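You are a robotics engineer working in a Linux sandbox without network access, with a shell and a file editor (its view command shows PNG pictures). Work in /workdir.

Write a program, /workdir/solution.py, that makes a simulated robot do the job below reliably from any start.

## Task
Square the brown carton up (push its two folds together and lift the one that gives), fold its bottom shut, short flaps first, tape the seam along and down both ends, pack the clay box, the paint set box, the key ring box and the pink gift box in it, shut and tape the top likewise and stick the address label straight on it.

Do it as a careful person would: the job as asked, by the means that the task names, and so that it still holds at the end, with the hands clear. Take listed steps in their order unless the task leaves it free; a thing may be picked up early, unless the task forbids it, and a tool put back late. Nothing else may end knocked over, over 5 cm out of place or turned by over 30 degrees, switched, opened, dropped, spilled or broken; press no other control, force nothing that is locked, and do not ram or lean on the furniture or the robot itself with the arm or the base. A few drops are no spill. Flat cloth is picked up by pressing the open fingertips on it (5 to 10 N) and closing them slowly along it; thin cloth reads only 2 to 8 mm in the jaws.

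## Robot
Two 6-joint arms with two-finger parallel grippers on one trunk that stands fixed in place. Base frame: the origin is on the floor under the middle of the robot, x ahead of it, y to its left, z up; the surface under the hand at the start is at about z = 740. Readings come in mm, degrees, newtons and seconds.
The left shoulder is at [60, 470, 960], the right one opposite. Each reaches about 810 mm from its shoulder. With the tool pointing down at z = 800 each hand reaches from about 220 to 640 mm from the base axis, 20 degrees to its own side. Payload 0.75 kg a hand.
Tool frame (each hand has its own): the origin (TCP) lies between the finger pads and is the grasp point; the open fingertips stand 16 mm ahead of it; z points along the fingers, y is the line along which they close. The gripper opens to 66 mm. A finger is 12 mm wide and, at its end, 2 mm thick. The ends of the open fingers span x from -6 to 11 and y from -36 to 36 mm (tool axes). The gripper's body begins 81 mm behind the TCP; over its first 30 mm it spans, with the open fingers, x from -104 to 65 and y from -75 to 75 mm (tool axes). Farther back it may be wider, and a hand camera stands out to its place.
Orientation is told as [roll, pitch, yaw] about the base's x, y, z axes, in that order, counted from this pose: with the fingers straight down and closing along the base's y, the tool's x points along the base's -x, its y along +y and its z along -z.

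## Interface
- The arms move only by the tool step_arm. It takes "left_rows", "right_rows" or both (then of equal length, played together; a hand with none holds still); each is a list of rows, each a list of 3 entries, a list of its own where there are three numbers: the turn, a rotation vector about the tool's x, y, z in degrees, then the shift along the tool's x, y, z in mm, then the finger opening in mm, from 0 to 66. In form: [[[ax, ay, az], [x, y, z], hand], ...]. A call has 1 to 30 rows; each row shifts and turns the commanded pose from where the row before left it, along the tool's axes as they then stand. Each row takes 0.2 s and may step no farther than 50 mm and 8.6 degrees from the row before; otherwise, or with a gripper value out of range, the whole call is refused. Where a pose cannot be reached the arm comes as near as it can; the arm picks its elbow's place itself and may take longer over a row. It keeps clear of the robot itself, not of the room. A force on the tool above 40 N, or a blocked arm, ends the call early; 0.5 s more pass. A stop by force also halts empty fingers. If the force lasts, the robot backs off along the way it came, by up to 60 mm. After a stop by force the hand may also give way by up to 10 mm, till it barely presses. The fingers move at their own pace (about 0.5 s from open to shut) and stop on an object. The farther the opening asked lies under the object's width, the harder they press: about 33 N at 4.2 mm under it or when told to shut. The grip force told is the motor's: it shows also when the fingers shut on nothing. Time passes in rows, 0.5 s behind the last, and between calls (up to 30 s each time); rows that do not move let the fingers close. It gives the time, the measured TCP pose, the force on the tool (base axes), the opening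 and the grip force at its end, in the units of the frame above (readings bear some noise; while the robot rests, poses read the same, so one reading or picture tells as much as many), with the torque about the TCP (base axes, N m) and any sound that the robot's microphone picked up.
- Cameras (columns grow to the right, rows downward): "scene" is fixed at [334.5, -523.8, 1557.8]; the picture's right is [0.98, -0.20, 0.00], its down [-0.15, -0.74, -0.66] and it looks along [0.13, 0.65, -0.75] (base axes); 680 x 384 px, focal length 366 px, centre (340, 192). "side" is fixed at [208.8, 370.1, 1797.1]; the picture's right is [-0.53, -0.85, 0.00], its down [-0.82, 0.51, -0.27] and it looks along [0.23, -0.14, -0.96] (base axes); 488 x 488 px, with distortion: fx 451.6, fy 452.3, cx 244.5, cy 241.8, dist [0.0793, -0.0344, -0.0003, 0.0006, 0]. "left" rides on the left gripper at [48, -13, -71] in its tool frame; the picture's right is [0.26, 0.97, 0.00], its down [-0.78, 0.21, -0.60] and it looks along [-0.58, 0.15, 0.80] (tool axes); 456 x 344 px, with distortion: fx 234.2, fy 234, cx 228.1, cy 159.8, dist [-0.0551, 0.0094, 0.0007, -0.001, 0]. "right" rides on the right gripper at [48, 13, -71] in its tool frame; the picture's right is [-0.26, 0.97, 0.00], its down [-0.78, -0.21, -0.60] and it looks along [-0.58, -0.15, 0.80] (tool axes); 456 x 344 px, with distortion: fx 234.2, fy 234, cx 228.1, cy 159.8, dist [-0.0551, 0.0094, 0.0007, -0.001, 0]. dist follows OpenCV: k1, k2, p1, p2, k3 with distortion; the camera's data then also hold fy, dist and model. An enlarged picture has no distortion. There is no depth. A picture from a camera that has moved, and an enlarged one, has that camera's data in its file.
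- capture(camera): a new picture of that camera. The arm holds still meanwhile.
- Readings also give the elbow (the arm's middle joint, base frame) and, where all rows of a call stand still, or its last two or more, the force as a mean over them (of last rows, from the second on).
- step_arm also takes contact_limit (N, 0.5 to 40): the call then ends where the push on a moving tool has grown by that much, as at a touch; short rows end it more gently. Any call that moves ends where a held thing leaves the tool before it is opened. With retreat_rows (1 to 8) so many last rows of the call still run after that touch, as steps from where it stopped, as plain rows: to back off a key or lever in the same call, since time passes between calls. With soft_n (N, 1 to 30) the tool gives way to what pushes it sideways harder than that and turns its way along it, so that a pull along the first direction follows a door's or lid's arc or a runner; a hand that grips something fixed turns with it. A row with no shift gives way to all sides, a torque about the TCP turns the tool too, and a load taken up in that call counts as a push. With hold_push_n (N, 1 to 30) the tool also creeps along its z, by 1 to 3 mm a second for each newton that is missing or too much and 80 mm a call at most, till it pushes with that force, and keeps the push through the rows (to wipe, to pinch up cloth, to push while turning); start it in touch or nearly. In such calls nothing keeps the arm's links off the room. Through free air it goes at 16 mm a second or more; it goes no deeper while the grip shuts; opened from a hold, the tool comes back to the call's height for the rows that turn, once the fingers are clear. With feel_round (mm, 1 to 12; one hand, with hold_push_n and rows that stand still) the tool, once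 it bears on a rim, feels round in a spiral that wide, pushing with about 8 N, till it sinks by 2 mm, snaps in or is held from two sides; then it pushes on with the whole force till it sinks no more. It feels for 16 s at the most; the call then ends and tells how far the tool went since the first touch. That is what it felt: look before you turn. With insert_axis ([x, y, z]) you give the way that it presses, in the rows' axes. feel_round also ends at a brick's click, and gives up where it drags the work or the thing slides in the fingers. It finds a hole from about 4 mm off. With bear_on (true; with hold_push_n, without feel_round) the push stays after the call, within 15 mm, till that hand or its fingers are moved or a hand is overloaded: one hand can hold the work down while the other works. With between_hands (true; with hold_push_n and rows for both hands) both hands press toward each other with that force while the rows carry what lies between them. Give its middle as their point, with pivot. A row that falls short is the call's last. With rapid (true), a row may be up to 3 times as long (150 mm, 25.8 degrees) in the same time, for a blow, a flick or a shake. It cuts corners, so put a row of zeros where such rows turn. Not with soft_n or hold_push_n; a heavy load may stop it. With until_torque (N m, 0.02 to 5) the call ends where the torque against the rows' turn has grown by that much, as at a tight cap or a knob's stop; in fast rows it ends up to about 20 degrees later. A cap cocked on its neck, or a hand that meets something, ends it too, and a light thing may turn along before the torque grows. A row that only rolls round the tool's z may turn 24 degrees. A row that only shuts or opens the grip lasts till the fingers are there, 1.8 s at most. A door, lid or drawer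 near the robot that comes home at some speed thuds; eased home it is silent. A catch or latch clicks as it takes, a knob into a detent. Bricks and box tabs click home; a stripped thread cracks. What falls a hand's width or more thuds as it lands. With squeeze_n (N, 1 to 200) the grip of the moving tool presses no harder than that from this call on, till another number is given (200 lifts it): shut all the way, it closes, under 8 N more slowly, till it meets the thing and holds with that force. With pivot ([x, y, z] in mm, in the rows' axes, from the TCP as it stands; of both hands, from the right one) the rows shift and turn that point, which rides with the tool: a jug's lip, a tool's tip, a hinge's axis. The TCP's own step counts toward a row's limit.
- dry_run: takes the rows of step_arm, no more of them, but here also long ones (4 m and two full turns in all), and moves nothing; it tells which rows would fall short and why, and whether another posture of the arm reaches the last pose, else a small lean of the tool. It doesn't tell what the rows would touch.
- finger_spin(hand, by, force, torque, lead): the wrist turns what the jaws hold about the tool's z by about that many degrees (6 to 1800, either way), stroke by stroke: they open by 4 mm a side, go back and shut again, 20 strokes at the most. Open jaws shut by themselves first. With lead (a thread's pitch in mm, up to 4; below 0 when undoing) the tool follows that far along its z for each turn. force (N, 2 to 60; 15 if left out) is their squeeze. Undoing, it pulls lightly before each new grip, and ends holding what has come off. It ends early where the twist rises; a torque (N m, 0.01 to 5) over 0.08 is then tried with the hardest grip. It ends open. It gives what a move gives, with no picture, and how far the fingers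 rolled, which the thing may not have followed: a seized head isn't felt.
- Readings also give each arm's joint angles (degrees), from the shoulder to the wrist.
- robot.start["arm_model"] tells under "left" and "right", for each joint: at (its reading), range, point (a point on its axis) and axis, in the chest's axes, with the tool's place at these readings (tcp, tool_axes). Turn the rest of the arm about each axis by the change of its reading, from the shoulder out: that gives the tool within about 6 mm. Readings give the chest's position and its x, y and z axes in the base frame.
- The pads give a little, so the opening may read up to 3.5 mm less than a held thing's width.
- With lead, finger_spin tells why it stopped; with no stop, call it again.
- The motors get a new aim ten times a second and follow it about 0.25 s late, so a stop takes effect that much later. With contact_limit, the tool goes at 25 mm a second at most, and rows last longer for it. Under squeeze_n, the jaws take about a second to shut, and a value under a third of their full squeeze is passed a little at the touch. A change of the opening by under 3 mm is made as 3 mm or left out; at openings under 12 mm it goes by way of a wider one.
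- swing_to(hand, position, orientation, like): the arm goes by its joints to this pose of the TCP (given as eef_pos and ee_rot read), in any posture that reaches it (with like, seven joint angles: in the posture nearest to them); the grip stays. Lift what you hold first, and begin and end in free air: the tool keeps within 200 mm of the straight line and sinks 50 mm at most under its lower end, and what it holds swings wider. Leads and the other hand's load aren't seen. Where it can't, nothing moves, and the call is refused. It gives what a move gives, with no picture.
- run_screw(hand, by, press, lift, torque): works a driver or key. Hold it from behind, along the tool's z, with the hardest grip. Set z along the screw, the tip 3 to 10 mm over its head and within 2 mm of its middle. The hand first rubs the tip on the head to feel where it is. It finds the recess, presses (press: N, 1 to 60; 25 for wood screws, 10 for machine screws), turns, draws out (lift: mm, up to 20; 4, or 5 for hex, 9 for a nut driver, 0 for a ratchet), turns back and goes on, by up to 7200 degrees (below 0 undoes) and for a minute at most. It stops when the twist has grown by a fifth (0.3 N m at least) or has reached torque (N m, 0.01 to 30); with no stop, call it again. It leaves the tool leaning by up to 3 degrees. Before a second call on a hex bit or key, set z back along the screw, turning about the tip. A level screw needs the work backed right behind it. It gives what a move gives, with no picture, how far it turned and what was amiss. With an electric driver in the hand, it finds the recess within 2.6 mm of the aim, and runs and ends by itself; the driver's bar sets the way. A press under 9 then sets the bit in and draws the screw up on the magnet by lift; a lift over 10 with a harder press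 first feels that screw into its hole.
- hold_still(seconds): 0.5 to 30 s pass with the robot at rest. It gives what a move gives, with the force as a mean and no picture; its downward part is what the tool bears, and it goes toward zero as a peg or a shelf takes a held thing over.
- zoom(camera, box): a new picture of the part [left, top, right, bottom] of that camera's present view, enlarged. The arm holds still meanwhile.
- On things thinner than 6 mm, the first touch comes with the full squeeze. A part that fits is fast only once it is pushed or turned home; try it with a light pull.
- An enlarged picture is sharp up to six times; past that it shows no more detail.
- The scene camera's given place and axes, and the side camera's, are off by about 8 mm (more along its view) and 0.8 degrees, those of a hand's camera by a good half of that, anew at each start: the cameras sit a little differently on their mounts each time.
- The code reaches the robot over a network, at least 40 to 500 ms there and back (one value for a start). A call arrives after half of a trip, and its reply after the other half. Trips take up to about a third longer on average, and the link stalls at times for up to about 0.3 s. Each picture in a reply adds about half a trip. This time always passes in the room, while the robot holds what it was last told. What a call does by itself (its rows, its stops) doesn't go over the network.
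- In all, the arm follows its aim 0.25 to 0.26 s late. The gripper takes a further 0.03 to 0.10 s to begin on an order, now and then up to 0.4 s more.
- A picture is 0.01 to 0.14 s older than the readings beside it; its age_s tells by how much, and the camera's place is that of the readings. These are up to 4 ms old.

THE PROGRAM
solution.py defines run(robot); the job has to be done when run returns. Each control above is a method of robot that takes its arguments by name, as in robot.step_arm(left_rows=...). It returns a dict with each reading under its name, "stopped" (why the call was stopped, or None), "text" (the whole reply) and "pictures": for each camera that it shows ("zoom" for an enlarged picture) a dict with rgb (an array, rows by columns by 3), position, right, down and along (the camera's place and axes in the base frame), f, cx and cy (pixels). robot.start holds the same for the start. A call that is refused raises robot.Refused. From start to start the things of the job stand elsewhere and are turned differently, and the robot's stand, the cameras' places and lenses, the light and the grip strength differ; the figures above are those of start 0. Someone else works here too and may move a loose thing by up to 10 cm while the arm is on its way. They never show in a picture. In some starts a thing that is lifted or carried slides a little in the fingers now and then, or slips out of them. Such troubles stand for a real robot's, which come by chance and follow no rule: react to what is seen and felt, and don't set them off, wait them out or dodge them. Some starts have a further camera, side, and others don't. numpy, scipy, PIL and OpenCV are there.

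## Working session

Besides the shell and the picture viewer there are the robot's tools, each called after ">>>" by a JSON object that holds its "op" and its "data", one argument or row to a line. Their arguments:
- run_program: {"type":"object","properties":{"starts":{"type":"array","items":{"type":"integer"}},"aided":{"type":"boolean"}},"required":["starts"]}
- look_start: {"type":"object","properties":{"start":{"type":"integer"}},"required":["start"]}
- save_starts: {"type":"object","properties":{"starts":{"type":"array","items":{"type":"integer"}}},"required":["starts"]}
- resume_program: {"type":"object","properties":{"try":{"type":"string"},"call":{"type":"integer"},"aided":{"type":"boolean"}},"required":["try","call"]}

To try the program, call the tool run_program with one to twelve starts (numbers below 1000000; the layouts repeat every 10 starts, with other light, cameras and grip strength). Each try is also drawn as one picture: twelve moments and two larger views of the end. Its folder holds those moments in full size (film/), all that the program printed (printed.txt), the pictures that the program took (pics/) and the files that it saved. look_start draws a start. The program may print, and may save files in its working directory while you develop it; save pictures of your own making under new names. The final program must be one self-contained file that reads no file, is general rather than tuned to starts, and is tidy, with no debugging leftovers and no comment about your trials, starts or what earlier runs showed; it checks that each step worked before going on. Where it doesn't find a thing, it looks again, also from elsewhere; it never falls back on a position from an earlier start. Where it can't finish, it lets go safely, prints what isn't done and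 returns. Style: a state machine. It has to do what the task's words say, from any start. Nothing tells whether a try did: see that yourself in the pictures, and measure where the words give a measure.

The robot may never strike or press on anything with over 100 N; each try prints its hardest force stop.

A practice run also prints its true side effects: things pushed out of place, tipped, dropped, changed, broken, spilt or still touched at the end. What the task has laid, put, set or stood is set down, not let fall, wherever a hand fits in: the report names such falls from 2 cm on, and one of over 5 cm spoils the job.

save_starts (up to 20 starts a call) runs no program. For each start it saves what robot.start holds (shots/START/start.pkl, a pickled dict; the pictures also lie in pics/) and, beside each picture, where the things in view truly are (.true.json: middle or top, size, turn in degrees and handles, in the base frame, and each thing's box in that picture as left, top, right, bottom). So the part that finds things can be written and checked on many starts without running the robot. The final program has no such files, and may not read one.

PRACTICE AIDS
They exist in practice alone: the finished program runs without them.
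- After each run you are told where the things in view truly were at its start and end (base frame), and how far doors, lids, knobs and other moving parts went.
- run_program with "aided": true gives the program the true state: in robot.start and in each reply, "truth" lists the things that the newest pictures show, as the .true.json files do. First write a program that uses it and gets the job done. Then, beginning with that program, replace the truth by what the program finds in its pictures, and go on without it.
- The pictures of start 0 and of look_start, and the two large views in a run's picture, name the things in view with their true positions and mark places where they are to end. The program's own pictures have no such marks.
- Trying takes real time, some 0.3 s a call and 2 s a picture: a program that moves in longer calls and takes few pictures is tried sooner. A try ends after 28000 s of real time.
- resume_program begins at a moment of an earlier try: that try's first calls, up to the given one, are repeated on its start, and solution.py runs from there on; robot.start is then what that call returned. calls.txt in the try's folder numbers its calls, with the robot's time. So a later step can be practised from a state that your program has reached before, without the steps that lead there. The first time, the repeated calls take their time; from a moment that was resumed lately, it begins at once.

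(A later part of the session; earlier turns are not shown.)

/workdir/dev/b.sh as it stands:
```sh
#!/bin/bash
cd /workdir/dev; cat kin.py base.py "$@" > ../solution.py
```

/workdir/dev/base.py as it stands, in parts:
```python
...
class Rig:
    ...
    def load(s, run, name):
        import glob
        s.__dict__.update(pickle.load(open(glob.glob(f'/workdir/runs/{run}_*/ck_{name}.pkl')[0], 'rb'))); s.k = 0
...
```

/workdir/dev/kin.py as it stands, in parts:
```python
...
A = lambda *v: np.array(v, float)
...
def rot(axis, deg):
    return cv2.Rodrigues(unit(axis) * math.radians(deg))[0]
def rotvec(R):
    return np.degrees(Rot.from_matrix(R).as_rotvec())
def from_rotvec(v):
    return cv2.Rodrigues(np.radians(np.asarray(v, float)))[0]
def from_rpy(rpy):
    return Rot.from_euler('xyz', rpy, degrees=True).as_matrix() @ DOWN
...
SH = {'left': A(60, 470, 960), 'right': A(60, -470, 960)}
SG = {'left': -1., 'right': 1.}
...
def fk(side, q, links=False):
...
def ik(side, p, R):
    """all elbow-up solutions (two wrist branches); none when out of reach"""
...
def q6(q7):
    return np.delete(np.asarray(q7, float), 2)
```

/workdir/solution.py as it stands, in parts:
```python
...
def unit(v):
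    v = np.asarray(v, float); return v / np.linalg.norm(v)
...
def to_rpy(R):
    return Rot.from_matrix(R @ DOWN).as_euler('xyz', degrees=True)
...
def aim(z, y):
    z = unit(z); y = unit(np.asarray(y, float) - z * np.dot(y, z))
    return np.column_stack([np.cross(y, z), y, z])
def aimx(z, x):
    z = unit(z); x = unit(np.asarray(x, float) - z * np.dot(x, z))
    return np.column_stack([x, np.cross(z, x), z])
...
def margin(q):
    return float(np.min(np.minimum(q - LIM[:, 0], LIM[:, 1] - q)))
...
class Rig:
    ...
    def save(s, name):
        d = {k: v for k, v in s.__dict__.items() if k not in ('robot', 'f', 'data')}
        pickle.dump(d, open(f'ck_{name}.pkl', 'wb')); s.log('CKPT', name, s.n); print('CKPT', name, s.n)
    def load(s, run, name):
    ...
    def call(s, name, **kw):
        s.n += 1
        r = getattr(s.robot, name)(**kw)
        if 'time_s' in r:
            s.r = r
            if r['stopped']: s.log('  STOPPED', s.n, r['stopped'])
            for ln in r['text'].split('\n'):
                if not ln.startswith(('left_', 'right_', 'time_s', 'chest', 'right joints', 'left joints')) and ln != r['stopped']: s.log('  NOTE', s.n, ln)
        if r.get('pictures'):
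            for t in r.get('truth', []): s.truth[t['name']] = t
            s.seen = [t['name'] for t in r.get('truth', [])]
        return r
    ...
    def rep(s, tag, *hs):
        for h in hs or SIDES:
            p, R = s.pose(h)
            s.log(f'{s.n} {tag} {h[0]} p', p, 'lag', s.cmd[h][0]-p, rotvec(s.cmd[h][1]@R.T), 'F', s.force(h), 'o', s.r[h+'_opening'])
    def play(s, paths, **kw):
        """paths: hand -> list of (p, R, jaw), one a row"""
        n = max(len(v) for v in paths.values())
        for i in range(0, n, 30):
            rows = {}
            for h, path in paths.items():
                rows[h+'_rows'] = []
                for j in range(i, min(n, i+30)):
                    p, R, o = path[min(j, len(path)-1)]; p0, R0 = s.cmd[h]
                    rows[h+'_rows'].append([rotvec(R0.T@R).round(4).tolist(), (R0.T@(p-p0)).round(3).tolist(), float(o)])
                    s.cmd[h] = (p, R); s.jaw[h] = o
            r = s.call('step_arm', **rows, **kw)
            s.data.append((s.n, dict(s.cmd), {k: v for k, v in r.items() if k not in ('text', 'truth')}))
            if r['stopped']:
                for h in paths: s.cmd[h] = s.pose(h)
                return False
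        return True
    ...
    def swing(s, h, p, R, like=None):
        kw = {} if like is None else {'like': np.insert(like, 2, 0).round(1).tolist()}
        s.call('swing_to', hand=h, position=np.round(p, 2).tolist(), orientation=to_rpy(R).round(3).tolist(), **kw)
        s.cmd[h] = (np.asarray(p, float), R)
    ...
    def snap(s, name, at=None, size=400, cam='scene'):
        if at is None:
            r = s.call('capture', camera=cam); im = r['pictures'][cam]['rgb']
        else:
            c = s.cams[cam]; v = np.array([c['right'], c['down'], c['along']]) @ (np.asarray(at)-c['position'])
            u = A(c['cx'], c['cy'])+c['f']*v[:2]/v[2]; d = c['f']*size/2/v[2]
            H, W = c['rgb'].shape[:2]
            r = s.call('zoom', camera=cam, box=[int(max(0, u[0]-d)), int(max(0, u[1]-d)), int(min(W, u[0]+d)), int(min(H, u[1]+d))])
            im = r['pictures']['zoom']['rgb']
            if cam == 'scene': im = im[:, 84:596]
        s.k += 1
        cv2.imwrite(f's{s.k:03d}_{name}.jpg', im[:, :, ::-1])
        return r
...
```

View /workdir/start0/pics/000_scene.png

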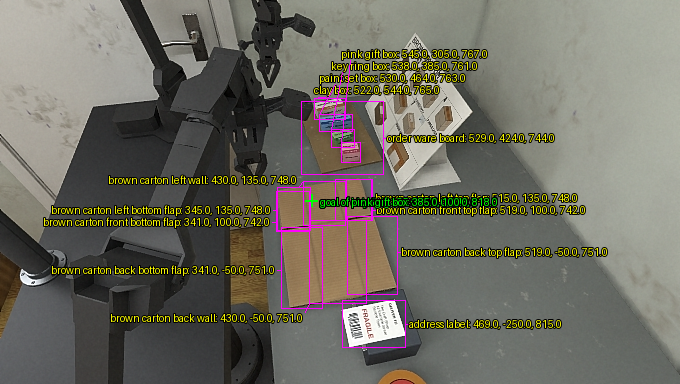

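View /workdir/start0/pics/000_side.png

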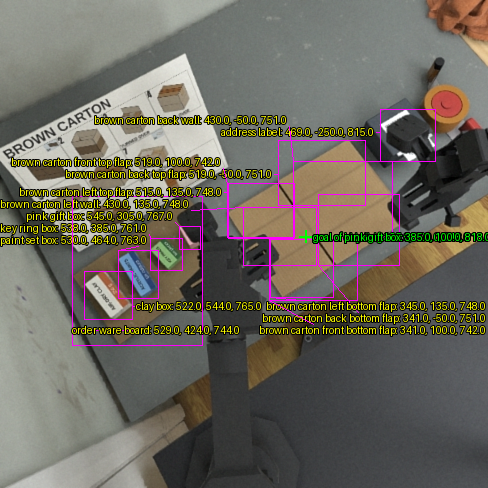

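```bash
cd /workdir; ls shots/0 shots/0/pics; cat shots/0/pics/*side*.true.json | head -c 6000; python3 -c "
import pickle
d=pickle.load(open('shots/0/start.pkl','rb')); print(d.keys()); print(d['text'][:3000]); print(d['arm_model'])"
```

```text
shots/0:
pics
start.pkl

shots/0/pics:
000_left.json
000_left.png
000_left.true.json
000_right.json
000_right.png
000_right.true.json
000_scene.json
000_scene.png
000_scene.true.json
000_side.json
000_side.png
000_side.true.json
{"time_s": 0.0, "things": [{"name": "brown carton", "centre": [430.0, 100.0, 742.0], "size": [220.0, 101.0, 4.0], "yaw": -90.0, "tilt": 0, "foot_top_z": [740.0, 743.0]}, {"name": "clay box", "centre": [522.0, 544.0, 765.0], "size": [100.0, 50.0, 32.0], "yaw": 9.0, "tilt": 0, "foot_top_z": [749.0, 781.0], "box": [84, 271, 132, 319]}, {"name": "brown carton inside", "top": [385.0, 100.0, 818.0], "size": [208.0, 138.0], "yaw": -90.0}, {"name": "paint set box", "centre": [530.0, 464.0, 763.0], "size": [105.0, 40.0, 28.0], "yaw": 2.0, "tilt": 0, "foot_top_z": [749.0, 777.0], "box": [118, 250, 158, 298]}, {"name": "key ring box", "centre": [538.0, 385.0, 761.0], "size": [62.0, 44.0, 24.0], "yaw": 12.0, "tilt": 0, "foot_top_z": [749.0, 773.0], "box": [150, 238, 182, 270]}, {"name": "pink gift box", "centre": [545.0, 305.0, 767.0], "size": [52.0, 48.0, 36.0], "yaw": -1.0, "tilt": 0, "foot_top_z": [749.0, 785.0], "box": [179, 226, 200, 249]}, {"name": "address label", "centre": [469.0, -250.0, 815.0], "size": [76.0, 114.0, 0.0], "yaw": -90.0, "tilt": 0, "foot_top_z": [814.0, 816.0], "box": [380, 109, 435, 161]}, {"name": "brown carton back bottom flap", "centre": [341.0, -50.0, 751.0], "handles": [[311.0, -86.0, 751.0]], "moves": "turns", "axis": [0.0, -1.0, 0.0], "pivot": [379.0, -50.0, 751.0], "now": 0.0, "shut_open":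 [90.0, 0.0], "box": [318, 194, 399, 265]}, {"name": "brown carton left bottom flap", "centre": [345.0, 135.0, 748.0], "handles": [[315.0, 111.0, 749.0]], "moves": "turns", "axis": [0.0, -1.0, 0.03], "pivot": [383.0, 135.0, 748.0], "now": 0.0, "shut_open": [90.0, 0.0], "box": [270, 239, 333, 297]}, {"name": "brown carton back wall", "centre": [430.0, -50.0, 751.0], "moves": "turns", "axis": [-1.0, 0.0, 0.0], "pivot": [430.0, -160.0, 749.0], "now": 178.0, "shut_open": [90.0, 0.0], "box": [293, 161, 392, 239]}, {"name": "brown carton front bottom flap", "centre": [341.0, 100.0, 742.0], "handles": [[311.0, 136.0, 742.0]], "moves": "turns", "axis": [0.0, 1.0, 0.0], "pivot": [379.0, 100.0, 742.0], "now": 0.0, "shut_open": [90.0, 0.0], "box": [269, 239, 357, 300]}, {"name": "brown carton left wall", "centre": [430.0, 135.0, 748.0], "moves": "turns", "axis": [-1.0, 0.0, 0.0], "pivot": [430.0, 60.0, 749.0], "now": 2.0, "shut_open": [90.0, 0.0], "box": [243, 207, 316, 265]}, {"name": "order ware board", "centre": [529.0, 424.0, 744.0], "size": [200.0, 330.0, 9.0], "yaw": 6.0, "tilt": 0, "foot_top_z": [740.0, 749.0], "box": [72, 196, 202, 345]}, {"name": "brown carton left top flap", "centre": [515.0, 135.0, 748.0], "handles": [[545.0, 135.0, 748.0]], "moves": "turns", "axis": [0.0, 1.0, -0.03], "pivot": [477.0, 135.0, 748.0], "now": 0.0, "shut_open": [90.0, 0.0], "box": [228, 183, 293, 238]}, {"name": "brown carton back top flap", "centre": [519.0, -50.0, 751.0], "handles": [[549.0, -50.0, 751.0]], "moves": "turns", "axis": [0.0, 1.0, 0.0], "pivot": [481.0, -50.0, 751.0], "now": 0.0, "shut_open": [90.0, 0.0], "box": [278, 140, 365, 205]}, {"name": "brown carton front top flap", "centre": [519.0, 100.0, 742.0], "handles": [[549.0, 100.0, 742.0]], "moves": "turns", "axis": [0.0, -1.0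, 0.0], "pivot": [481.0, 100.0, 742.0], "now": 0.0, "shut_open": [90.0, 0.0], "box": [227, 183, 294, 237]}]}dict_keys(['stopped', 'text', 'time_s', 'left_eef_pos', 'left_ee_rot', 'left_force', 'left_wrist_torque', 'left_opening', 'left_grip_force', 'left_joint angles', 'left_elbow', 'right_eef_pos', 'right_ee_rot', 'right_force', 'right_wrist_torque', 'right_opening', 'right_grip_force', 'right_joint angles', 'right_elbow', 'chest position', 'chest axes', 'pictures', 'arm_model'])
time_s: 0.0
left_eef_pos: [336.7, 309.5, 1057.7]
left_ee_rot: [0.3, 0.7, -0.1]
left_force: [-0.1, -0.6, 0.0]
left_wrist_torque: [0.02, 0.03, 0.0]
left_opening: 66.0
left_grip_force: 0.1
left_joint angles: [30.1, -6.9, 0.0, 98.4, 0.1, 89.3, 30.0]
left_elbow: [80.0, 458.9, 1265.0]
right_eef_pos: [288.2, -20.0, 1075.9]
right_ee_rot: [-0.9, 0.4, 0.2]
right_force: [-1.3, -1.6, -0.1]
right_wrist_torque: [0.03, -0.02, -0.01]
right_opening: 66.0
right_grip_force: 0.0
right_joint angles: [63.1, 37.8, 0.0, 29.7, 0.0, 113.5, 62.8]
right_elbow: [164.1, -264.0, 1160.9]
chest position: [-0.2, 0.0, 960.1]
chest axes: [[1.0, 0.0, 0.0], [0.0, 1.0, 0.0], [0.0, 0.0, 1.0]]
{'left': {'at': [30.09, -6.94, 0.0, 98.44, 0.08, 89.32, 29.97], 'range': [[-175.0, 175.0], [-104.0, 70.0], [0.0, 0.0], [2.0, 178.0], [-175.0, 175.0], [-105.0, 126.0], [-175.0, 175.0]], 'point': [[60.0, 470.0, -48.0], [60.0, 470.0, 0.0], [60.0, 470.0, 0.0], [79.8, 458.5, 305.0], [252.8, 358.3, 299.8], [339.2, 308.2, 297.2], [337.9, 308.8, 192.4]], 'axis': [[0.0, 0.0, -1.0], [0.5014, 0.8652, 0.0], [0.0, 0.0, 0.0], [0.5014, 0.8652, 0.0], [-0.8649, 0.5012, 0.0261], [0.5013, 0.8653, -0.0014], [0.013, -0.0059, 0.9999]], 'slides': [False, False, False, False, False, False, False], 'tcp': [336.7, 309.4, 97.5], 'tool_axes': [[-0.9999, 0.0013, 0.0122], [0.0013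, 1.0, 0.0059], [-0.0122, 0.0059, -0.9999]]}, 'right': {'at': [63.11, 37.78, 0.0, 29.65, 0.02, 113.54, 62.84], 'range': [[-175.0, 175.0], [-104.0, 70.0], [0.0, 0.0], [2.0, 178.0], [-175.0, 175.0], [-105.0, 126.0], [-175.0, 175.0]], 'point': [[60.0, -470.0, -48.1], [60.0, -470.0, 0.0], [60.0, -470.0, 0.0], [164.4, -264.1, 200.6], [247.9, -99.4, 277.4], [289.7, -17.0, 315.8], [288.9, -18.6, 211.0]], 'axis': [[0.0, 0.0, 1.0], [-0.8919, 0.4522, 0.0], [0.0, 0.0, 0.0], [-0.8919, 0.4522, 0.0], [0.4176, 0.8236, 0.3838], [-0.8919, 0.4521, 0.0003], [-0.0079, -0.015, -0.9999]], 'slides': [False, False, False, False, False, False, False], 'tcp': [288.2, -20.0, 116.0], 'tool_axes': [[-1.0, -0.0041, 0.0071], [-0.0042, 0.9999, -0.0149], [-0.0071, -0.015, -0.9999]]}}
```

```bash
cd /workdir/dev; cat > fitarm.py <<'EOF'
from kin import *
import pickle,sys
from scipy.optimize import least_squares
np.set_printoptions(precision=2,suppress=True,linewidth=200)
def axes(side,q):
    s=SG[side]; p,R,el,wr=fk(side,q,True)
    R1=rot(Z,s*q[0]); R3=R1@rot(Y,q[1]+q[2]-90); R4=R3@rot(X,s*q[3])
    ax=[s*Z,R1@Y,R1@Y,s*R3@X,R4@Y,s*R[:,2]]; pt=[SH[side],SH[side],el,wr,wr,wr]
    return np.array(ax),np.array(pt),p,R,el,wr
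def gtorque(side,q):
    ax,pt,p,R,el,wr=axes(side,q)
    ms=[(0.79,SH[side]+(el-SH[side])*.67,1),(0.32,el+(wr-el)*.35,2),(0.41,el+(wr-el)*.85,3),(0.115,wr+R[:,2]*45,4),(0.55,wr+R[:,2]*100-R[:,0]*5,5)]
    t=np.zeros(6)
    for m,c,k in ms:
        for j in range(k+1): t[j]+=np.dot(ax[j],np.cross((c-pt[j])/1000,-Z*9.81*m))
    return t
for run in ('013_start1','013_start9'):
    D=pickle.load(open(f'../runs/{run}/fit.pkl','rb'))
    for h in ('left','right'):
        E=[d for d in D if d[0]==h and d[5]>40]
        Q=[q6(d[2][h+'_joint angles']) for d in E]; TQ=[gtorque(h,q) for q in Q]
        def res(x,mode):
            out=[]
            for d,q,t in zip(E,Q,TQ):
                pic=d[3]; p,R=fk(h,q)
                dq=x[:6].copy()
                if mode>0: dq=dq+x[12:18]*t
                if mode>1: dq=dq+x[18:24]*np.tanh(t/0.03)
                p2,R2=fk(h,q+dq)
                c=R.T@(pic['position']-p)
                ct=p2+R2@(c+x[9:12]); Rt=R2@from_rotvec(x[6:9])@R.T
                cm=pic['position']+d[4][3:]; Rm=from_rotvec(d[4][:3])
                # compare at the looked-at point, and in rotation
                v=A(430,25,748)-cm
                out.append(np.r_[ct+Rt@Rm.T@v-(cm+v), rotvec(Rt@Rm.T)*2])
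            return np.array(out)
        for mode in (0,1,2):
            f=lambda x: np.r_[res(x,mode).ravel(), x[:6]/3, x[6:9]/.5, x[9:12]/4, x[12:]/2]
            r=least_squares(f,np.zeros(24),loss='soft_l1')
            e=res(r.x,mode)
            print(run,h,mode,len(E),'rms',np.sqrt((e**2).mean(0)),'med',np.median(np.abs(e),0))
            print('    off',r.x[:6],'cam',r.x[6:12],'\n    flex',r.x[12:18],'play',r.x[18:])
EOF
python3 fitarm.py
```

```text
013_start1 left 0 29 rms [0.45 0.55 0.57 0.4  0.93 0.35] med [0.26 0.25 0.37 0.33 0.92 0.23]
    off [ 0.63  0.36 -0.4  -1.19 -0.27 -2.04] cam [0.06 0.27 0.02 0.42 0.11 4.02] 
    flex [0. 0. 0. 0. 0. 0.] play [0. 0. 0. 0. 0. 0.]
013_start1 left 1 29 rms [0.39 0.54 0.57 0.36 0.91 0.32] med [0.27 0.25 0.4  0.3  0.9  0.22]
    off [ 0.62  0.49  0.21 -1.16 -0.17 -2.07] cam [0.06 0.25 0.02 0.65 0.1  3.85] 
    flex [-0.   -0.   -0.24 -0.17  0.57  0.18] play [0. 0. 0. 0. 0. 0.]
013_start1 left 2 29 rms [0.38 0.54 0.57 0.38 0.9  0.29] med [0.25 0.27 0.43 0.33 0.89 0.17]
    off [ 0.61  0.34  0.12 -1.15 -0.16 -2.11] cam [0.05 0.26 0.02 0.65 0.12 3.86] 
    flex [-0.   -0.   -0.24 -0.25  0.48  0.  ] play [0.   0.15 0.05 0.01 0.01 0.19]
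013_start1 right 0 29 rms [0.69 0.6  0.83 0.55 0.46 0.38] med [0.34 0.35 0.66 0.47 0.35 0.23]
    off [-0.62 -0.68  1.21  1.59 -1.2  -3.11] cam [ 1.    0.32 -0.03  4.25 -0.6   1.68] 
    flex [0. 0. 0. 0. 0. 0.] play [0. 0. 0. 0. 0. 0.]
013_start1 right 1 29 rms [0.53 0.53 0.64 0.51 0.44 0.37] med [0.29 0.32 0.47 0.42 0.32 0.25]
    off [-0.63 -1.45  0.97  1.63 -1.3  -3.13] cam [ 0.99  0.35 -0.03  4.02 -0.82  2.2 ] 
    flex [ 0.    0.08  0.14  0.41 -0.06 -0.12] play [0. 0. 0. 0. 0. 0.]
013_start1 right 2 29 rms [0.54 0.53 0.64 0.51 0.46 0.34] med [0.33 0.32 0.47 0.42 0.33 0.23]
    off [-0.62 -1.01  0.67  1.64 -1.32 -3.12] cam [ 0.99  0.35 -0.03  4.03 -0.81  2.12] 
    flex [ 0.    0.08  0.15  0.36 -0.01 -0.01] play [-0.   -0.43  0.29  0.02 -0.   -0.14]
013_start9 left 0 29 rms [0.68 0.47 0.67 0.56 0.87 0.23] med [0.33 0.37 0.53 0.39 0.44 0.15]
    off [-0.3   0.38 -0.37  1.99 -0.94  0.42] cam [-0.04  0.01  0.    3.4  -3.83 -1.64] 
    flex [0. 0. 0. 0. 0. 0.] play [0. 0. 0. 0. 0. 0.]
013_start9 left 1 29 rms [0.52 0.43 0.46 0.59 0.81 0.26] med [0.43 0.36 0.27 0.2  0.46 0.18]
    off [-0.26 -0.21 -0.35  1.92 -1.06  0.47] cam [-0.01  0.07 -0.    2.88 -3.75 -0.75] 
    flex [-0.    0.04  0.09  0.37 -0.31  0.15] play [0. 0. 0. 0. 0. 0.]
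013_start9 left 2 29 rms [0.45 0.43 0.47 0.6  0.84 0.25] med [0.38 0.34 0.35 0.22 0.45 0.19]
    off [-0.26 -0.16 -0.24  1.92 -1.06  0.43] cam [-0.01  0.06  0.    2.87 -3.75 -0.73] 
    flex [ 0.    0.05  0.08  0.16 -0.6  -0.01] play [ 0.   -0.07 -0.1   0.05  0.03  0.19]
013_start9 right 0 29 rms [0.4  0.77 0.8  0.68 0.88 0.41] med [0.3  0.39 0.54 0.71 0.33 0.21]
    off [-1.63 -0.1  -0.05  3.24  1.28  4.37] cam [ 0.4   0.23  0.08 -5.45 -1.97  7.67] 
    flex [0. 0. 0. 0. 0. 0.] play [0. 0. 0. 0. 0. 0.]
013_start9 right 1 29 rms [0.38 0.76 0.76 0.69 0.9  0.41] med [0.28 0.4  0.61 0.67 0.34 0.21]
    off [-1.61 -0.1  -0.02  3.19  1.22  4.38] cam [ 0.41  0.21  0.08 -5.33 -1.93  6.89] 
    flex [-0.    0.01 -0.   -0.48 -0.25 -0.3 ] play [0. 0. 0. 0. 0. 0.]
013_start9 right 2 29 rms [0.36 0.75 0.77 0.7  0.94 0.31] med [0.29 0.34 0.6  0.69 0.35 0.18]
    off [-1.61 -0.06 -0.04  3.17  1.21  4.39] cam [ 0.4   0.2   0.08 -5.34 -1.96  6.85] 
    flex [-0.    0.01  0.01 -0.17 -0.25 -0.01] play [ 0.   -0.03 -0.02 -0.05  0.01 -0.36]
```

```bash
cd /workdir/dev; cat > fitsag.py <<'EOF'
exec(open('fitarm.py').read().split("for run in")[0])
import matplotlib; matplotlib.use('Agg'); import matplotlib.pyplot as plt
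fig,ax=plt.subplots(2,6,figsize=(18,7))
for k,run in enumerate(('013_start1','013_start9')):
    D=pickle.load(open(f'../runs/{run}/fit.pkl','rb'))
    for h in ('left','right'):
        E=[d for d in D if d[0]==h]
        Q=np.array([q6(d[2][h+'_joint angles']) for d in E]); TQ=np.array([gtorque(h,q) for q in Q])
        C=np.array([min(ik(h,*d[1]),key=lambda c:np.abs(c-q).sum()) for d,q in zip(E,Q)])
        mv=np.sign(np.r_[np.zeros((1,6)),np.diff(C,axis=0)])
        for j in range(6): ax[k,j].scatter(TQ[:,j],(Q-C)[:,j],c=['r' if m>0 else 'b' if m<0 else 'k' for m in mv[:,j]],marker='o' if h=='left' else 'x'); ax[k,j].grid(True)
plt.tight_layout(); plt.savefig('../pics/m.png',dpi=80)
EOF
python3 fitsag.py
```

```text
Traceback (most recent call last):
  File "/workdir/dev/fitsag.py", line 2, in <module>
    import matplotlib; matplotlib.use('Agg'); import matplotlib.pyplot as plt
    ^^^^^^^^^^^^^^^^^
ModuleNotFoundError: No module named 'matplotlib'
```

```bash
cd /workdir/dev; cat > fitsag.py <<'EOF'
exec(open('fitarm.py').read().split("for run in")[0])
for k,run in enumerate(('013_start1','013_start9')):
    D=pickle.load(open(f'../runs/{run}/fit.pkl','rb'))
    for h in ('left','right'):
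        E=[d for d in D if d[0]==h]
        Q=np.array([q6(d[2][h+'_joint angles']) for d in E]); TQ=np.array([gtorque(h,q) for q in Q])
        C=np.array([min(ik(h,*d[1]),key=lambda c:np.abs(c-q).sum()) for d,q in zip(E,Q)])
        mv=np.sign(np.r_[np.zeros((1,6)),np.diff(C,axis=0)])
        ok=(mv!=0).all(1)&(np.abs(np.r_[np.zeros((1,6)),np.diff(C,axis=0)]).max(1)>3)
        for j in range(6):
            M=np.c_[TQ[:,j],mv[:,j],np.ones(len(Q))][ok]; y=(Q-C)[ok,j]
            x=np.linalg.lstsq(M,y,rcond=1e-3)[0]
            print(run,h,j,'deg/Nm, fric, const',x,'res',(M@x-y).std().round(2),'raw',y.mean().round(2),y.std().round(2),'tq',TQ[:,j].min().round(1),TQ[:,j].max().round(1))
EOF
python3 fitsag.py
```

```text
013_start1 left 0 deg/Nm, fric, const [ 0.   -0.11 -0.01] res 0.07 raw 0.02 0.12 tq 0.0 0.0
013_start1 left 1 deg/Nm, fric, const [ 0.13 -0.81  0.3 ] res 0.13 raw 1.22 0.77 tq 3.6 8.7
013_start1 left 2 deg/Nm, fric, const [ 0.15 -0.45 -0.06] res 0.16 raw 0.31 0.48 tq 2.8 3.4
013_start1 left 3 deg/Nm, fric, const [ 0.67 -0.08  0.02] res 0.14 raw 0.05 0.22 tq -0.3 0.5
013_start1 left 4 deg/Nm, fric, const [ 0.33 -0.19 -0.03] res 0.18 raw 0.02 0.27 tq -0.2 0.2
013_start1 left 5 deg/Nm, fric, const [12.9  -0.13 -0.1 ] res 0.15 raw -0.02 0.22 tq -0.0 0.0
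013_start1 right 0 deg/Nm, fric, const [ 0.   -0.02 -0.03] res 0.08 raw -0.03 0.08 tq 0.0 0.0
013_start1 right 1 deg/Nm, fric, const [ 0.14 -0.74  0.21] res 0.24 raw 1.28 0.74 tq 5.3 8.4
013_start1 right 2 deg/Nm, fric, const [-0.31 -0.31  1.27] res 0.2 raw 0.27 0.36 tq 3.0 3.4
013_start1 right 3 deg/Nm, fric, const [-0.21 -0.13 -0.09] res 0.13 raw -0.06 0.17 tq -0.3 0.0
013_start1 right 4 deg/Nm, fric, const [ 0.12 -0.19  0.02] res 0.18 raw 0.06 0.26 tq -0.1 0.3
013_start1 right 5 deg/Nm, fric, const [ 1.68 -0.17 -0.04] res 0.24 raw 0.01 0.29 tq -0.0 0.0
013_start9 left 0 deg/Nm, fric, const [ 0.   -0.11 -0.03] res 0.07 raw -0.0 0.13 tq 0.0 0.0
013_start9 left 1 deg/Nm, fric, const [ 0.15 -0.76  0.15] res 0.12 raw 1.21 0.71 tq 3.6 8.7
013_start9 left 2 deg/Nm, fric, const [ 0.32 -0.22 -0.72] res 0.23 raw 0.26 0.33 tq 2.8 3.4
013_start9 left 3 deg/Nm, fric, const [ 0.67 -0.09  0.04] res 0.21 raw 0.07 0.27 tq -0.3 0.5
013_start9 left 4 deg/Nm, fric, const [ 0.41 -0.07  0.02] res 0.14 raw 0.04 0.17 tq -0.2 0.2
013_start9 left 5 deg/Nm, fric, const [ 4.35 -0.16 -0.13] res 0.26 raw -0.1 0.31 tq -0.0 0.0
013_start9 right 0 deg/Nm, fric, const [ 0.   -0.09  0.01] res 0.11 raw 0.01 0.15 tq 0.0 0.0
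013_start9 right 1 deg/Nm, fric, const [ 0.08 -0.71  0.65] res 0.22 raw 1.29 0.71 tq 5.4 8.4
013_start9 right 2 deg/Nm, fric, const [ 0.52 -0.2  -1.39] res 0.16 raw 0.27 0.27 tq 3.0 3.4
013_start9 right 3 deg/Nm, fric, const [2.39 0.08 0.12] res 0.2 raw -0.1 0.26 tq -0.3 0.0
013_start9 right 4 deg/Nm, fric, const [ 0.35 -0.12  0.03] res 0.15 raw 0.07 0.21 tq -0.1 0.3
013_start9 right 5 deg/Nm, fric, const [-8.91 -0.22 -0.11] res 0.25 raw -0.07 0.35 tq -0.0 0.0
```

```bash
cd /workdir/dev; cat > fitsag2.py <<'EOF'
exec(open('fitarm.py').read().split("for run in")[0])
np.set_printoptions(precision=3,suppress=True,linewidth=200)
for k,run in enumerate(('013_start1','013_start9')):
    D=pickle.load(open(f'../runs/{run}/fit.pkl','rb'))
    for h in ('left','right'):
        E=[d for d in D if d[0]==h]
        Q=np.array([q6(d[2][h+'_joint angles']) for d in E]); TQ=np.array([gtorque(h,q) for q in Q])
        C=np.array([min(ik(h,*d[1]),key=lambda c:np.abs(c-q).sum()) for d,q in zip(E,Q)])
        Q2=np.array([min(ik(h,A(*d[2][h+'_eef_pos']),from_rpy(d[2][h+'_ee_rot'])),key=lambda c:np.abs(c-q).sum()) for d,q in zip(E,Q)])
        T=[]
        for d,q in zip(E,Q):
            ax,pt,p,R,el,wr=axes(h,q); F=A(*d[2][h+'_force']); M=A(*d[2][h+'_wrist_torque'])
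            T.append([np.dot(a,np.cross((p-o)/1000,F)+M) for a,o in zip(ax,pt)])
        T=np.array(T)
        for j in range(6):
            M=np.c_[T[:,j],TQ[:,j],np.ones(len(Q))]; y=(Q2-C)[:,j]
            x=np.linalg.lstsq(M,y,rcond=1e-3)[0]
            print(run,h,j,'ext, grav, const',x,'res',(M@x-y).std().round(2),'ext tq',T[:,j].min().round(2),T[:,j].max().round(2))
print(E[0][2])
EOF
python3 fitsag2.py
```

```text
013_start1 left 0 ext, grav, const [0.013 0.    0.021] res 0.13 ext tq -3.0 2.96
013_start1 left 1 ext, grav, const [-0.098 -0.061  1.654] res 0.79 ext tq -1.84 2.17
013_start1 left 2 ext, grav, const [ 0.116  0.347 -0.676] res 0.29 ext tq -4.6 4.6
013_start1 left 3 ext, grav, const [ 0.291  0.535 -0.033] res 0.18 ext tq -0.31 0.33
013_start1 left 4 ext, grav, const [-0.055  0.528  0.025] res 0.25 ext tq -4.52 4.13
013_start1 left 5 ext, grav, const [0.001 9.665 0.001] res 0.19 ext tq -0.06 0.12
013_start1 right 0 ext, grav, const [ 0.054  0.    -0.019] res 0.08 ext tq -1.55 1.55
013_start1 right 1 ext, grav, const [-0.162 -0.212  2.667] res 0.69 ext tq -2.22 1.92
013_start1 right 2 ext, grav, const [ 0.078  0.468 -1.033] res 0.33 ext tq -4.3 3.91
013_start1 right 3 ext, grav, const [0.377 0.883 0.014] res 0.14 ext tq -0.29 0.33
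013_start1 right 4 ext, grav, const [-0.009  0.717 -0.049] res 0.3 ext tq -3.92 3.43
013_start1 right 5 ext, grav, const [3.177 1.648 0.038] res 0.23 ext tq -0.08 0.07
013_start9 left 0 ext, grav, const [0.02  0.    0.006] res 0.14 ext tq -2.07 2.07
013_start9 left 1 ext, grav, const [ 0.15  -0.05   1.464] res 0.66 ext tq -1.27 1.44
013_start9 left 2 ext, grav, const [ 0.082  0.333 -0.665] res 0.19 ext tq -4.09 3.57
013_start9 left 3 ext, grav, const [0.662 0.608 0.02 ] res 0.2 ext tq -0.34 0.35
013_start9 left 4 ext, grav, const [-0.008  0.428  0.021] res 0.16 ext tq -3.53 3.33
013_start9 left 5 ext, grav, const [ 3.449  4.651 -0.074] res 0.27 ext tq -0.1 0.08
013_start9 right 0 ext, grav, const [0.061 0.    0.009] res 0.14 ext tq -1.07 1.37
013_start9 right 1 ext, grav, const [-0.426 -0.313  3.535] res 0.64 ext tq -1.64 2.47
013_start9 right 2 ext, grav, const [ 0.1    0.52  -1.173] res 0.33 ext tq -4.61 4.12
013_start9 right 3 ext, grav, const [0.296 1.461 0.03 ] res 0.17 ext tq -0.3 0.36
013_start9 right 4 ext, grav, const [-0.039  1.032 -0.055] res 0.26 ext tq -3.84 3.42
013_start9 right 5 ext, grav, const [ 1.843 -5.224 -0.012] res 0.29 ext tq -0.08 0.05
{'stopped': None, 'time_s': 111.0, 'left_eef_pos': [331.5, 479.9, 1074.9], 'left_ee_rot': [0.2, 1.0, -0.4], 'left_force': [5.3, 0.4, 1.3], 'left_mean force': [6.23, 0.02, 1.57], 'left_wrist_torque': [0.08, -0.17, 0.02], 'left_opening': 65.9, 'left_grip_force': 0.1, 'left_joint angles': [-1.9, -15.8, 0.0, 104.0, -0.2, 92.9, -2.3], 'left_elbow': [35.0, 469.0, 1265.1], 'right_eef_pos': [390.6, -105.1, 979.2], 'right_ee_rot': [24.5, 10.2, 50.8], 'right_force': [-11.9, -8.8, -2.5], 'right_mean force': [-11.98, -9.19, -3.29], 'right_wrist_torque': [0.13, -0.14, -0.06], 'right_opening': 65.9, 'right_grip_force': 0.0, 'right_joint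 angles': [39.1, 39.0, 0.0, 50.5, 22.7, 104.5, -6.5], 'right_elbow': [241.9, -321.9, 1156.1], 'chest position': [0.0, -0.2, 960.2], 'chest axes': [[1.0, 0.0, 0.0], [0.0, 1.0, 0.0], [0.0, 0.0, 1.0]], 'pictures': {}}
```

```bash
cd /workdir/dev; cat > fitsag3.py <<'EOF'
exec(open('fitarm.py').read().split("for run in")[0])
np.set_printoptions(precision=3,suppress=True,linewidth=200)
for k,run in enumerate(('013_start1','013_start9')):
    D=pickle.load(open(f'../runs/{run}/fit.pkl','rb'))
    for h in ('left','right'):
        E=[d for d in D if d[0]==h]
        Q=np.array([q6(d[2][h+'_joint angles']) for d in E]); TQ=np.array([gtorque(h,q) for q in Q])
        C=np.array([min(ik(h,*d[1]),key=lambda c:np.abs(c-q).sum()) for d,q in zip(E,Q)])
        Q2=np.array([min(ik(h,A(*d[2][h+'_eef_pos']),from_rpy(d[2][h+'_ee_rot'])),key=lambda c:np.abs(c-q).sum()) for d,q in zip(E,Q)])
        for mode in ('pos','six','three'):
            M=[];y=[]
            for d,q,e,t in zip(E,Q,Q2-C,TQ):
                ax,pt,p,R,el,wr=axes(h,q); F=A(*d[2][h+'_mean force'])
                J=np.cross(ax,(p-pt)/1000)
                if mode=='pos': P=np.linalg.pinv(J)
                elif mode=='six': P=np.linalg.pinv(np.c_[J,ax],rcond=1e-2)[:3]
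                else: P=np.linalg.pinv(J*A(1,1,1,0,0,0)[:,None])
                M.append(np.c_[P*e,(P*t)[:,1:3]]); y.append(F)
            M=np.vstack(M); y=np.hstack(y); x=np.linalg.lstsq(M,y,rcond=1e-4)[0]
            print(run,h,mode,x,'res',(M@x-y).std().round(2),y.std().round(2))
EOF
python3 fitsag3.py
```

```text
013_start1 left pos [-0.144  2.329 11.791  6.576  3.05  -0.    -0.335 -1.556] res 4.53 8.88
013_start1 left six [ 0.823  3.057  0.278  1.921 -2.482 -0.525 -0.443 -0.047] res 3.79 8.88
013_start1 left three [ 0.585  1.864  2.716  0.     0.     0.    -0.274 -0.424] res 4.94 8.88
013_start1 right pos [ 2.068  2.866  9.752  5.229  6.542  0.    -0.334 -1.316] res 5.44 7.8
013_start1 right six [ 0.838  3.334  0.66   0.916 -0.597 -0.016 -0.43  -0.084] res 3.19 7.8
013_start1 right three [ 1.19   3.332  1.469  0.     0.     0.    -0.402 -0.133] res 5.19 7.8
013_start9 left pos [ 1.376  2.62  11.126  3.892  2.564 -0.    -0.359 -1.493] res 4.23 6.83
013_start9 left six [ 0.649  2.644  0.95  -0.348 -2.697  0.099 -0.401 -0.169] res 2.67 6.83
013_start9 left three [ 0.718  2.885  2.392 -0.     0.     0.    -0.449 -0.382] res 3.83 6.83
013_start9 right pos [ 2.507  2.759 11.948  4.639  8.096 -0.    -0.353 -1.759] res 4.59 7.78
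013_start9 right six [ 1.3    2.913  0.905  1.777 -2.699 -0.78  -0.349 -0.097] res 3.11 7.78
013_start9 right three [ 1.247  2.642  1.775  0.     0.     0.    -0.304 -0.222] res 5.04 7.78
```

```bash
cd /workdir/dev
cat > ctl.py <<'EOF'
import pickle, os, json, sys, glob
SIDES = ('left', 'right')
np.set_printoptions(precision=1, suppress=True, linewidth=200)
SAG = A(0, .17, .11, .5, .4, 0)
FRICTION = A(.08, .72, .28, .08, .14, .12)
def joint_axes(side, q):
    s = SG[side]; p, R, el, wr = fk(side, q, True)
    R1 = rot(Z, s*q[0]); R3 = R1@rot(Y, q[1]+q[2]-90); R4 = R3@rot(X, s*q[3])
    return np.array([s*Z, R1@Y, R1@Y, s*R3@X, R4@Y, s*R[:, 2]]), np.array([SH[side], SH[side], el, wr, wr, wr]), p, R
def gravity(side, q, load):
    ax, pt, p, R = joint_axes(side, q); sh, el, wr = pt[1:4]
    t = np.zeros(6)
    for m, c, k in ((.79, sh+(el-sh)*.67, 2), (.32, el+(wr-el)*.35, 3), (.41, el+(wr-el)*.85, 4), (.115, wr+R[:, 2]*45, 5), (.55, wr+R[:, 2]*100, 6), (load[0], p+R@load[1], 6)):
        t[:k] += (ax[:k]*np.cross((c-pt[:k])/1000, -Z*9.81*m)).sum(1)
    return t
class Unreachable(Exception): pass
class Arm:
    def __init__(s, side, r):
        s.side = side; s.off = np.zeros(6); s.mount = np.zeros(6); s.load = (0., np.zeros(3)); s.jaw = 66.
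        s.read(r); s.adopt()
    def read(s, r):
        h = s.side
        s.qr = q6(r[h+'_joint angles']); s.raw = (A(*r[h+'_eef_pos']), from_rpy(r[h+'_ee_rot']))
        s.force = A(*r.get(h+'_mean force', r[h+'_force'])); s.torque = A(*r[h+'_wrist_torque']); s.opening = r[h+'_opening']
    @property
    def q(s): return s.qr+s.off
    @property
    def pose(s): return fk(s.side, s.q)
    def adopt(s):
        s.cmd = s.raw; s.qd = s.q; s.goal = s.pose; s.way = np.zeros(6); s.bias = np.zeros(6)
    def solve(s, p, R, near=None):
        near = s.qd if near is None else near
        qs = [q for q in ik(s.side, p, R) if margin(q-s.off) > 0]
        if not qs: raise Unreachable(f'{s.side} {p} {R[:,2]}')
        return min(qs, key=lambda q: np.abs(q-near).sum())
    def command(s):
        return fk(s.side, s.qd-s.off-SAG*gravity(s.side, s.qd, s.load)+FRICTION*s.way+s.bias)
    def row(s, p, R, jaw):
        q = s.solve(p, R)
        if np.abs(q-s.qd).max() > 40: raise Unreachable(f'{s.side} jump {s.qd} {q}')
        s.way = np.clip(s.way+(q-s.qd)/.12, -1, 1); s.qd = q; s.goal = (p, R); s.jaw = jaw
        p0, R0 = s.cmd; p1, R1 = s.command()
        v, d = rotvec(R0.T@R1), R0.T@(p1-p0)
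        v *= min(1, 8.5/(np.linalg.norm(v)+1e-9)); d *= min(1, 49.5/(np.linalg.norm(d)+1e-9))
        s.cmd = (p0+R0@d, R0@from_rotvec(v))
        return [v.round(4).tolist(), d.round(3).tolist(), float(jaw)]
class Rig:
    def __init__(s, robot):
        s.robot = robot; s.r = robot.start; s.n = 0
        s.arm = {h: Arm(h, s.r) for h in SIDES}
        s.truth = {t['name']: t for t in s.r.get('truth', [])}
        s.f = open('log.txt', 'a'); s.k = 0; s.data = []
    def save(s, name):
        d = {k: v for k, v in s.__dict__.items() if k not in ('robot', 'f', 'data', 'arm')}
        pickle.dump((d, {h: a.__dict__ for h, a in s.arm.items()}), open(f'ck_{name}.pkl', 'wb')); s.log('CKPT', name, s.n); print('CKPT', name, s.n)
    def load(s, run, name):
        d, arms = pickle.load(open(glob.glob(f'/workdir/runs/{run}*/ck_{name}.pkl')[0], 'rb'))
        s.__dict__.update(d); s.k = 0
        for h in SIDES: s.arm[h].__dict__.update(arms[h])
    def log(s, *a):
        print(*a, file=s.f, flush=True)
    def call(s, name, **kw):
        s.n += 1
        r = getattr(s.robot, name)(**kw)
        if 'time_s' in r:
            s.r = r
            for a in s.arm.values(): a.read(r)
            if r['stopped']: s.log('  STOPPED', s.n, r['stopped'])
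            for ln in r['text'].split('\n'):
                if not ln.startswith(('left_', 'right_', 'time_s', 'chest', 'right joints', 'left joints')) and ln != r['stopped']: s.log('  NOTE', s.n, ln)
        if r.get('pictures'):
            for t in r.get('truth', []): s.truth[t['name']] = t
            s.seen = [t['name'] for t in r.get('truth', [])]
        return r
    def pose(s, h): return s.arm[h].pose
    def goal(s, h): return s.arm[h].goal
    def rep(s, tag, *hs):
        for h in hs or SIDES:
            a = s.arm[h]; p, R = a.pose
            s.log(f'{s.n} {tag} {h[0]} p', p, 'err', p-a.goal[0], rotvec(R@a.goal[1].T), 'F', a.force, 'o', a.opening)
    def play(s, paths, **kw):
        n = max(len(v) for v in paths.values())
        for i in range(0, n, 30):
            rows = {h+'_rows': [s.arm[h].row(*path[min(j, len(path)-1)]) for j in range(i, min(n, i+30))] for h, path in paths.items()}
            r = s.call('step_arm', **rows, **kw)
            if r['stopped']:
                for h in paths: s.arm[h].adopt()
                return False
        return True
    def line(s, h, pts, step=20, turn=6, n=None):
        out = []; p0, R0 = s.goal(h); o = s.arm[h].jaw
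        for w in pts:
            p = p0 if w[0] is None else np.asarray(w[0], float)
            R = R0 if len(w) < 2 or w[1] is None else w[1]
            o = o if len(w) < 3 else w[2]
            v = rotvec(R@R0.T)
            m = n or max(1, math.ceil(max(np.linalg.norm(p-p0)/step, np.linalg.norm(v)/turn)))
            out += [(p0+(p-p0)*k/m, from_rotvec(v*k/m)@R0, o) for k in range(1, m+1)]
            p0, R0 = p, R
        return out
    def move(s, h, *pts, step=20, turn=6, **kw):
        return s.play({h: s.line(h, pts, step, turn)}, **kw)
    def move2(s, l, r, step=20, turn=6, n=None, **kw):
        return s.play({'left': s.line('left', l, step, turn, n), 'right': s.line('right', r, step, turn, n)}, **kw)
    def grip(s, h, o, **kw):
        return s.play({h: [s.goal(h)+(o,)]*2}, **kw)
    def swing(s, h, p, R, like=None):
        a = s.arm[h]; a.qd = a.solve(p, R, A(0, 0, 90, 0, 70, 0) if like is None else like); a.goal = (np.asarray(p, float), R)
        a.way = np.sign(a.qd-a.q); a.bias = np.zeros(6); a.cmd = a.command()
        s.call('swing_to', hand=h, position=a.cmd[0].round(2).tolist(), orientation=to_rpy(a.cmd[1]).round(3).tolist(), like=np.insert(a.qd-a.off, 2, 0).round(1).tolist())
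    def settle(s, *hs, tol=1.2, n=3):
        for _ in range(n):
            paths = {}
            for h in hs:
                a = s.arm[h]
                if np.linalg.norm(a.pose[0]-a.goal[0]) > tol:
                    e = a.qd-a.q; k = np.abs(e) > A(.08, .1, .1, .25, .25, .5)
                    a.bias[k] += .8*e[k]; a.way[k] = np.sign(e[k]); paths[h] = [a.goal+(a.jaw,)]
            if not paths: return
            s.play(paths)
    def snap(s, name, at=None, size=400, cam='scene'):
        if at is None:
            r = s.call('capture', camera=cam); im = r['pictures'][cam]['rgb']
        else:
            c = s.cams[cam]; v = np.array([c['right'], c['down'], c['along']]) @ (np.asarray(at)-c['position'])
            u = A(c['cx'], c['cy'])+c['f']*v[:2]/v[2]; d = c['f']*size/2/v[2]
            H, W = c['rgb'].shape[:2]
            r = s.call('zoom', camera=cam, box=[int(max(0, u[0]-d)), int(max(0, u[1]-d)), int(min(W, u[0]+d)), int(min(H, u[1]+d))])
            im = r['pictures']['zoom']['rgb']
            if cam == 'scene': im = im[:, (im.shape[1]-512)//2:(im.shape[1]+512)//2] if im.shape[1] > 512 else im
        s.k += 1
        cv2.imwrite(f's{s.k:03d}_{name}.jpg', im[:, :, ::-1])
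        return r
    def tr(s, *keys):
        for nm in s.seen:
            if any(k in nm for k in keys):
                t = s.truth[nm]
                s.log('    T', nm.replace('brown ', ''), {k: v for k, v in t.items() if k not in ('name', 'box', 'moves', 'shut_open', 'size')})
    def ang(s):
        c = s.truth['brown carton']
        s.log('    T', c['centre'], 'yaw', c['yaw'], 'tilt', c['tilt'], ' '.join(''.join(w[0] for w in n.split()[2:]).replace('b', 'B', 1 if 'back' in n else 0)+'=%d' % s.truth[n]['now'] for n in sorted(s.seen) if 'now' in s.truth[n] and 'carton' in n))
CAL = {1: {'left': [0.63, 0.36, -0.4, -1.19, -0.27, -2.04, 0.06, 0.27, 0.02, 0.42, 0.11, 4.02], 'right': [-0.62, -0.68, 1.21, 1.59, -1.2, -3.11, 1., 0.32, -0.03, 4.25, -0.6, 1.68]},
       9: {'left': [-0.3, 0.38, -0.37, 1.99, -0.94, 0.42, -0.04, 0.01, 0., 3.4, -3.83, -1.64], 'right': [-1.63, -0.1, -0.05, 3.24, 1.28, 4.37, 0.4, 0.23, 0.08, -5.45, -1.97, 7.67]}}
def begin(robot, run=None, name=None, start=9):
    g = Rig(robot)
    if run: g.load(run, name)
    else:
        g.cams = {k: v for k, v in robot.start['pictures'].items()}
        for h, a in g.arm.items():
            a.off = A(*CAL[start][h][:6]); a.mount = A(*CAL[start][h][6:]); a.adopt()
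    return g
def tip(p, R, d=16): return (np.asarray(p, float)-R[:, 2]*d, R)
EOF
sed -i 's/base.py/ctl.py/' b.sh
cat > t8.py <<'EOF'
def run(robot):
    g = begin(robot); C = A(430, 40, 800)
    RL = aimx(-Z, Y)
    RR = aim(unit(A(.45, .8, -1)), A(1, -.5, 0))
    g.swing('left', *tip(A(420, 230, 830), RL))
    g.swing('right', *tip(A(385, -180, 860), RR))
    g.rep('swung')
    g.move2([tip(A(420, 228, 760), RL)], [tip(A(392, -176, 760), RR)+(0,)], step=12); g.rep('low')
    g.settle(*SIDES); g.rep('settled')
    g.move2([tip(A(420, 226, 743), RL)], [tip(A(394, -172, 745), RR)], step=5); g.rep('down')
    g.snap('down', C, 520); g.ang()
    g.move2([tip(A(420, 216, 743), RL)], [tip(A(396, -158, 745), RR)], step=3); g.rep('push')
    g.snap('push', C, 520); g.ang()
    def at(th):
        t = math.radians(th); sh = -50*th/90
        RLt = rot(X, -min(th, 100)*.3)@RL
        r = 146-min(th, 60)*.3
        return tip(A(420, 216+sh, 743+th*.1), RLt), tip(A(396+min(th, 60)*.5, -10+sh-r*math.cos(t)-5*math.sin(t), 743+r*math.sin(t)-3*math.cos(t)), RR)
    for a, b in ((2, 14), (14, 40), (40, 70), (70, 90)):
        w = [at(t) for t in np.linspace(a, b, 9)[1:]]
        g.move2([x[0] for x in w], [x[1] for x in w], n=1); g.rep(f'th{b}')
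        g.snap(f'th{b}', C, 520); g.ang()
    g.save('sq')
    g.move('right', (g.goal('right')[0]+A(0, -40, 0),), step=6)
    g.snap('rel', C, 520); g.ang()
    g.move('right', (g.goal('right')[0]+A(0, -50, 0),), step=6)
    g.snap('rel', C, 520); g.ang()
    g.call('hold_still', seconds=5)
    g.snap('rel', C, 520); g.ang()
EOF
./b.sh t8.py; cd ..; python3 -c "
exec(open('solution.py').read())
for h,p,R in (('left',A(420,230,830),aimx(-Z,Y)),('left',A(420,230,830),aimx(-Z,-Y)),('right',A(385,-180,860),aim(unit(A(.45, .8, -1)), A(1, -.5, 0))),('right',A(385,-180,860),aim(unit(A(.45, .8, -1)), A(-1, .5, 0)))): print(ik(h,*tip(p,R)),R[:,0])"
```

```text
[array([ 33.7,  24.7,  97.9,  -0. ,  57.4, -56.3]), array([ 33.7,  24.7,  97.9, 180. , -57.4, 123.7])] [0. 1. 0.]
[array([ 33.7,  24.7,  97.9,  -0. ,  57.4, 123.7]), array([ 33.7,  24.7,  97.9, 180. , -57.4, -56.3])] [ 0. -1.  0.]
[array([ 32.7,   9. , 130.4,  85.5,  18.5,  71.4]), array([  32.7,    9. ,  130.4,  -94.5,  -18.5, -108.6])] [0.3 0.7 0.7]
[array([  32.7,    9. ,  130.4,   85.5,   18.5, -108.6]), array([ 32.7,   9. , 130.4, -94.5, -18.5,  71.4])] [-0.3 -0.7 -0.7]
```

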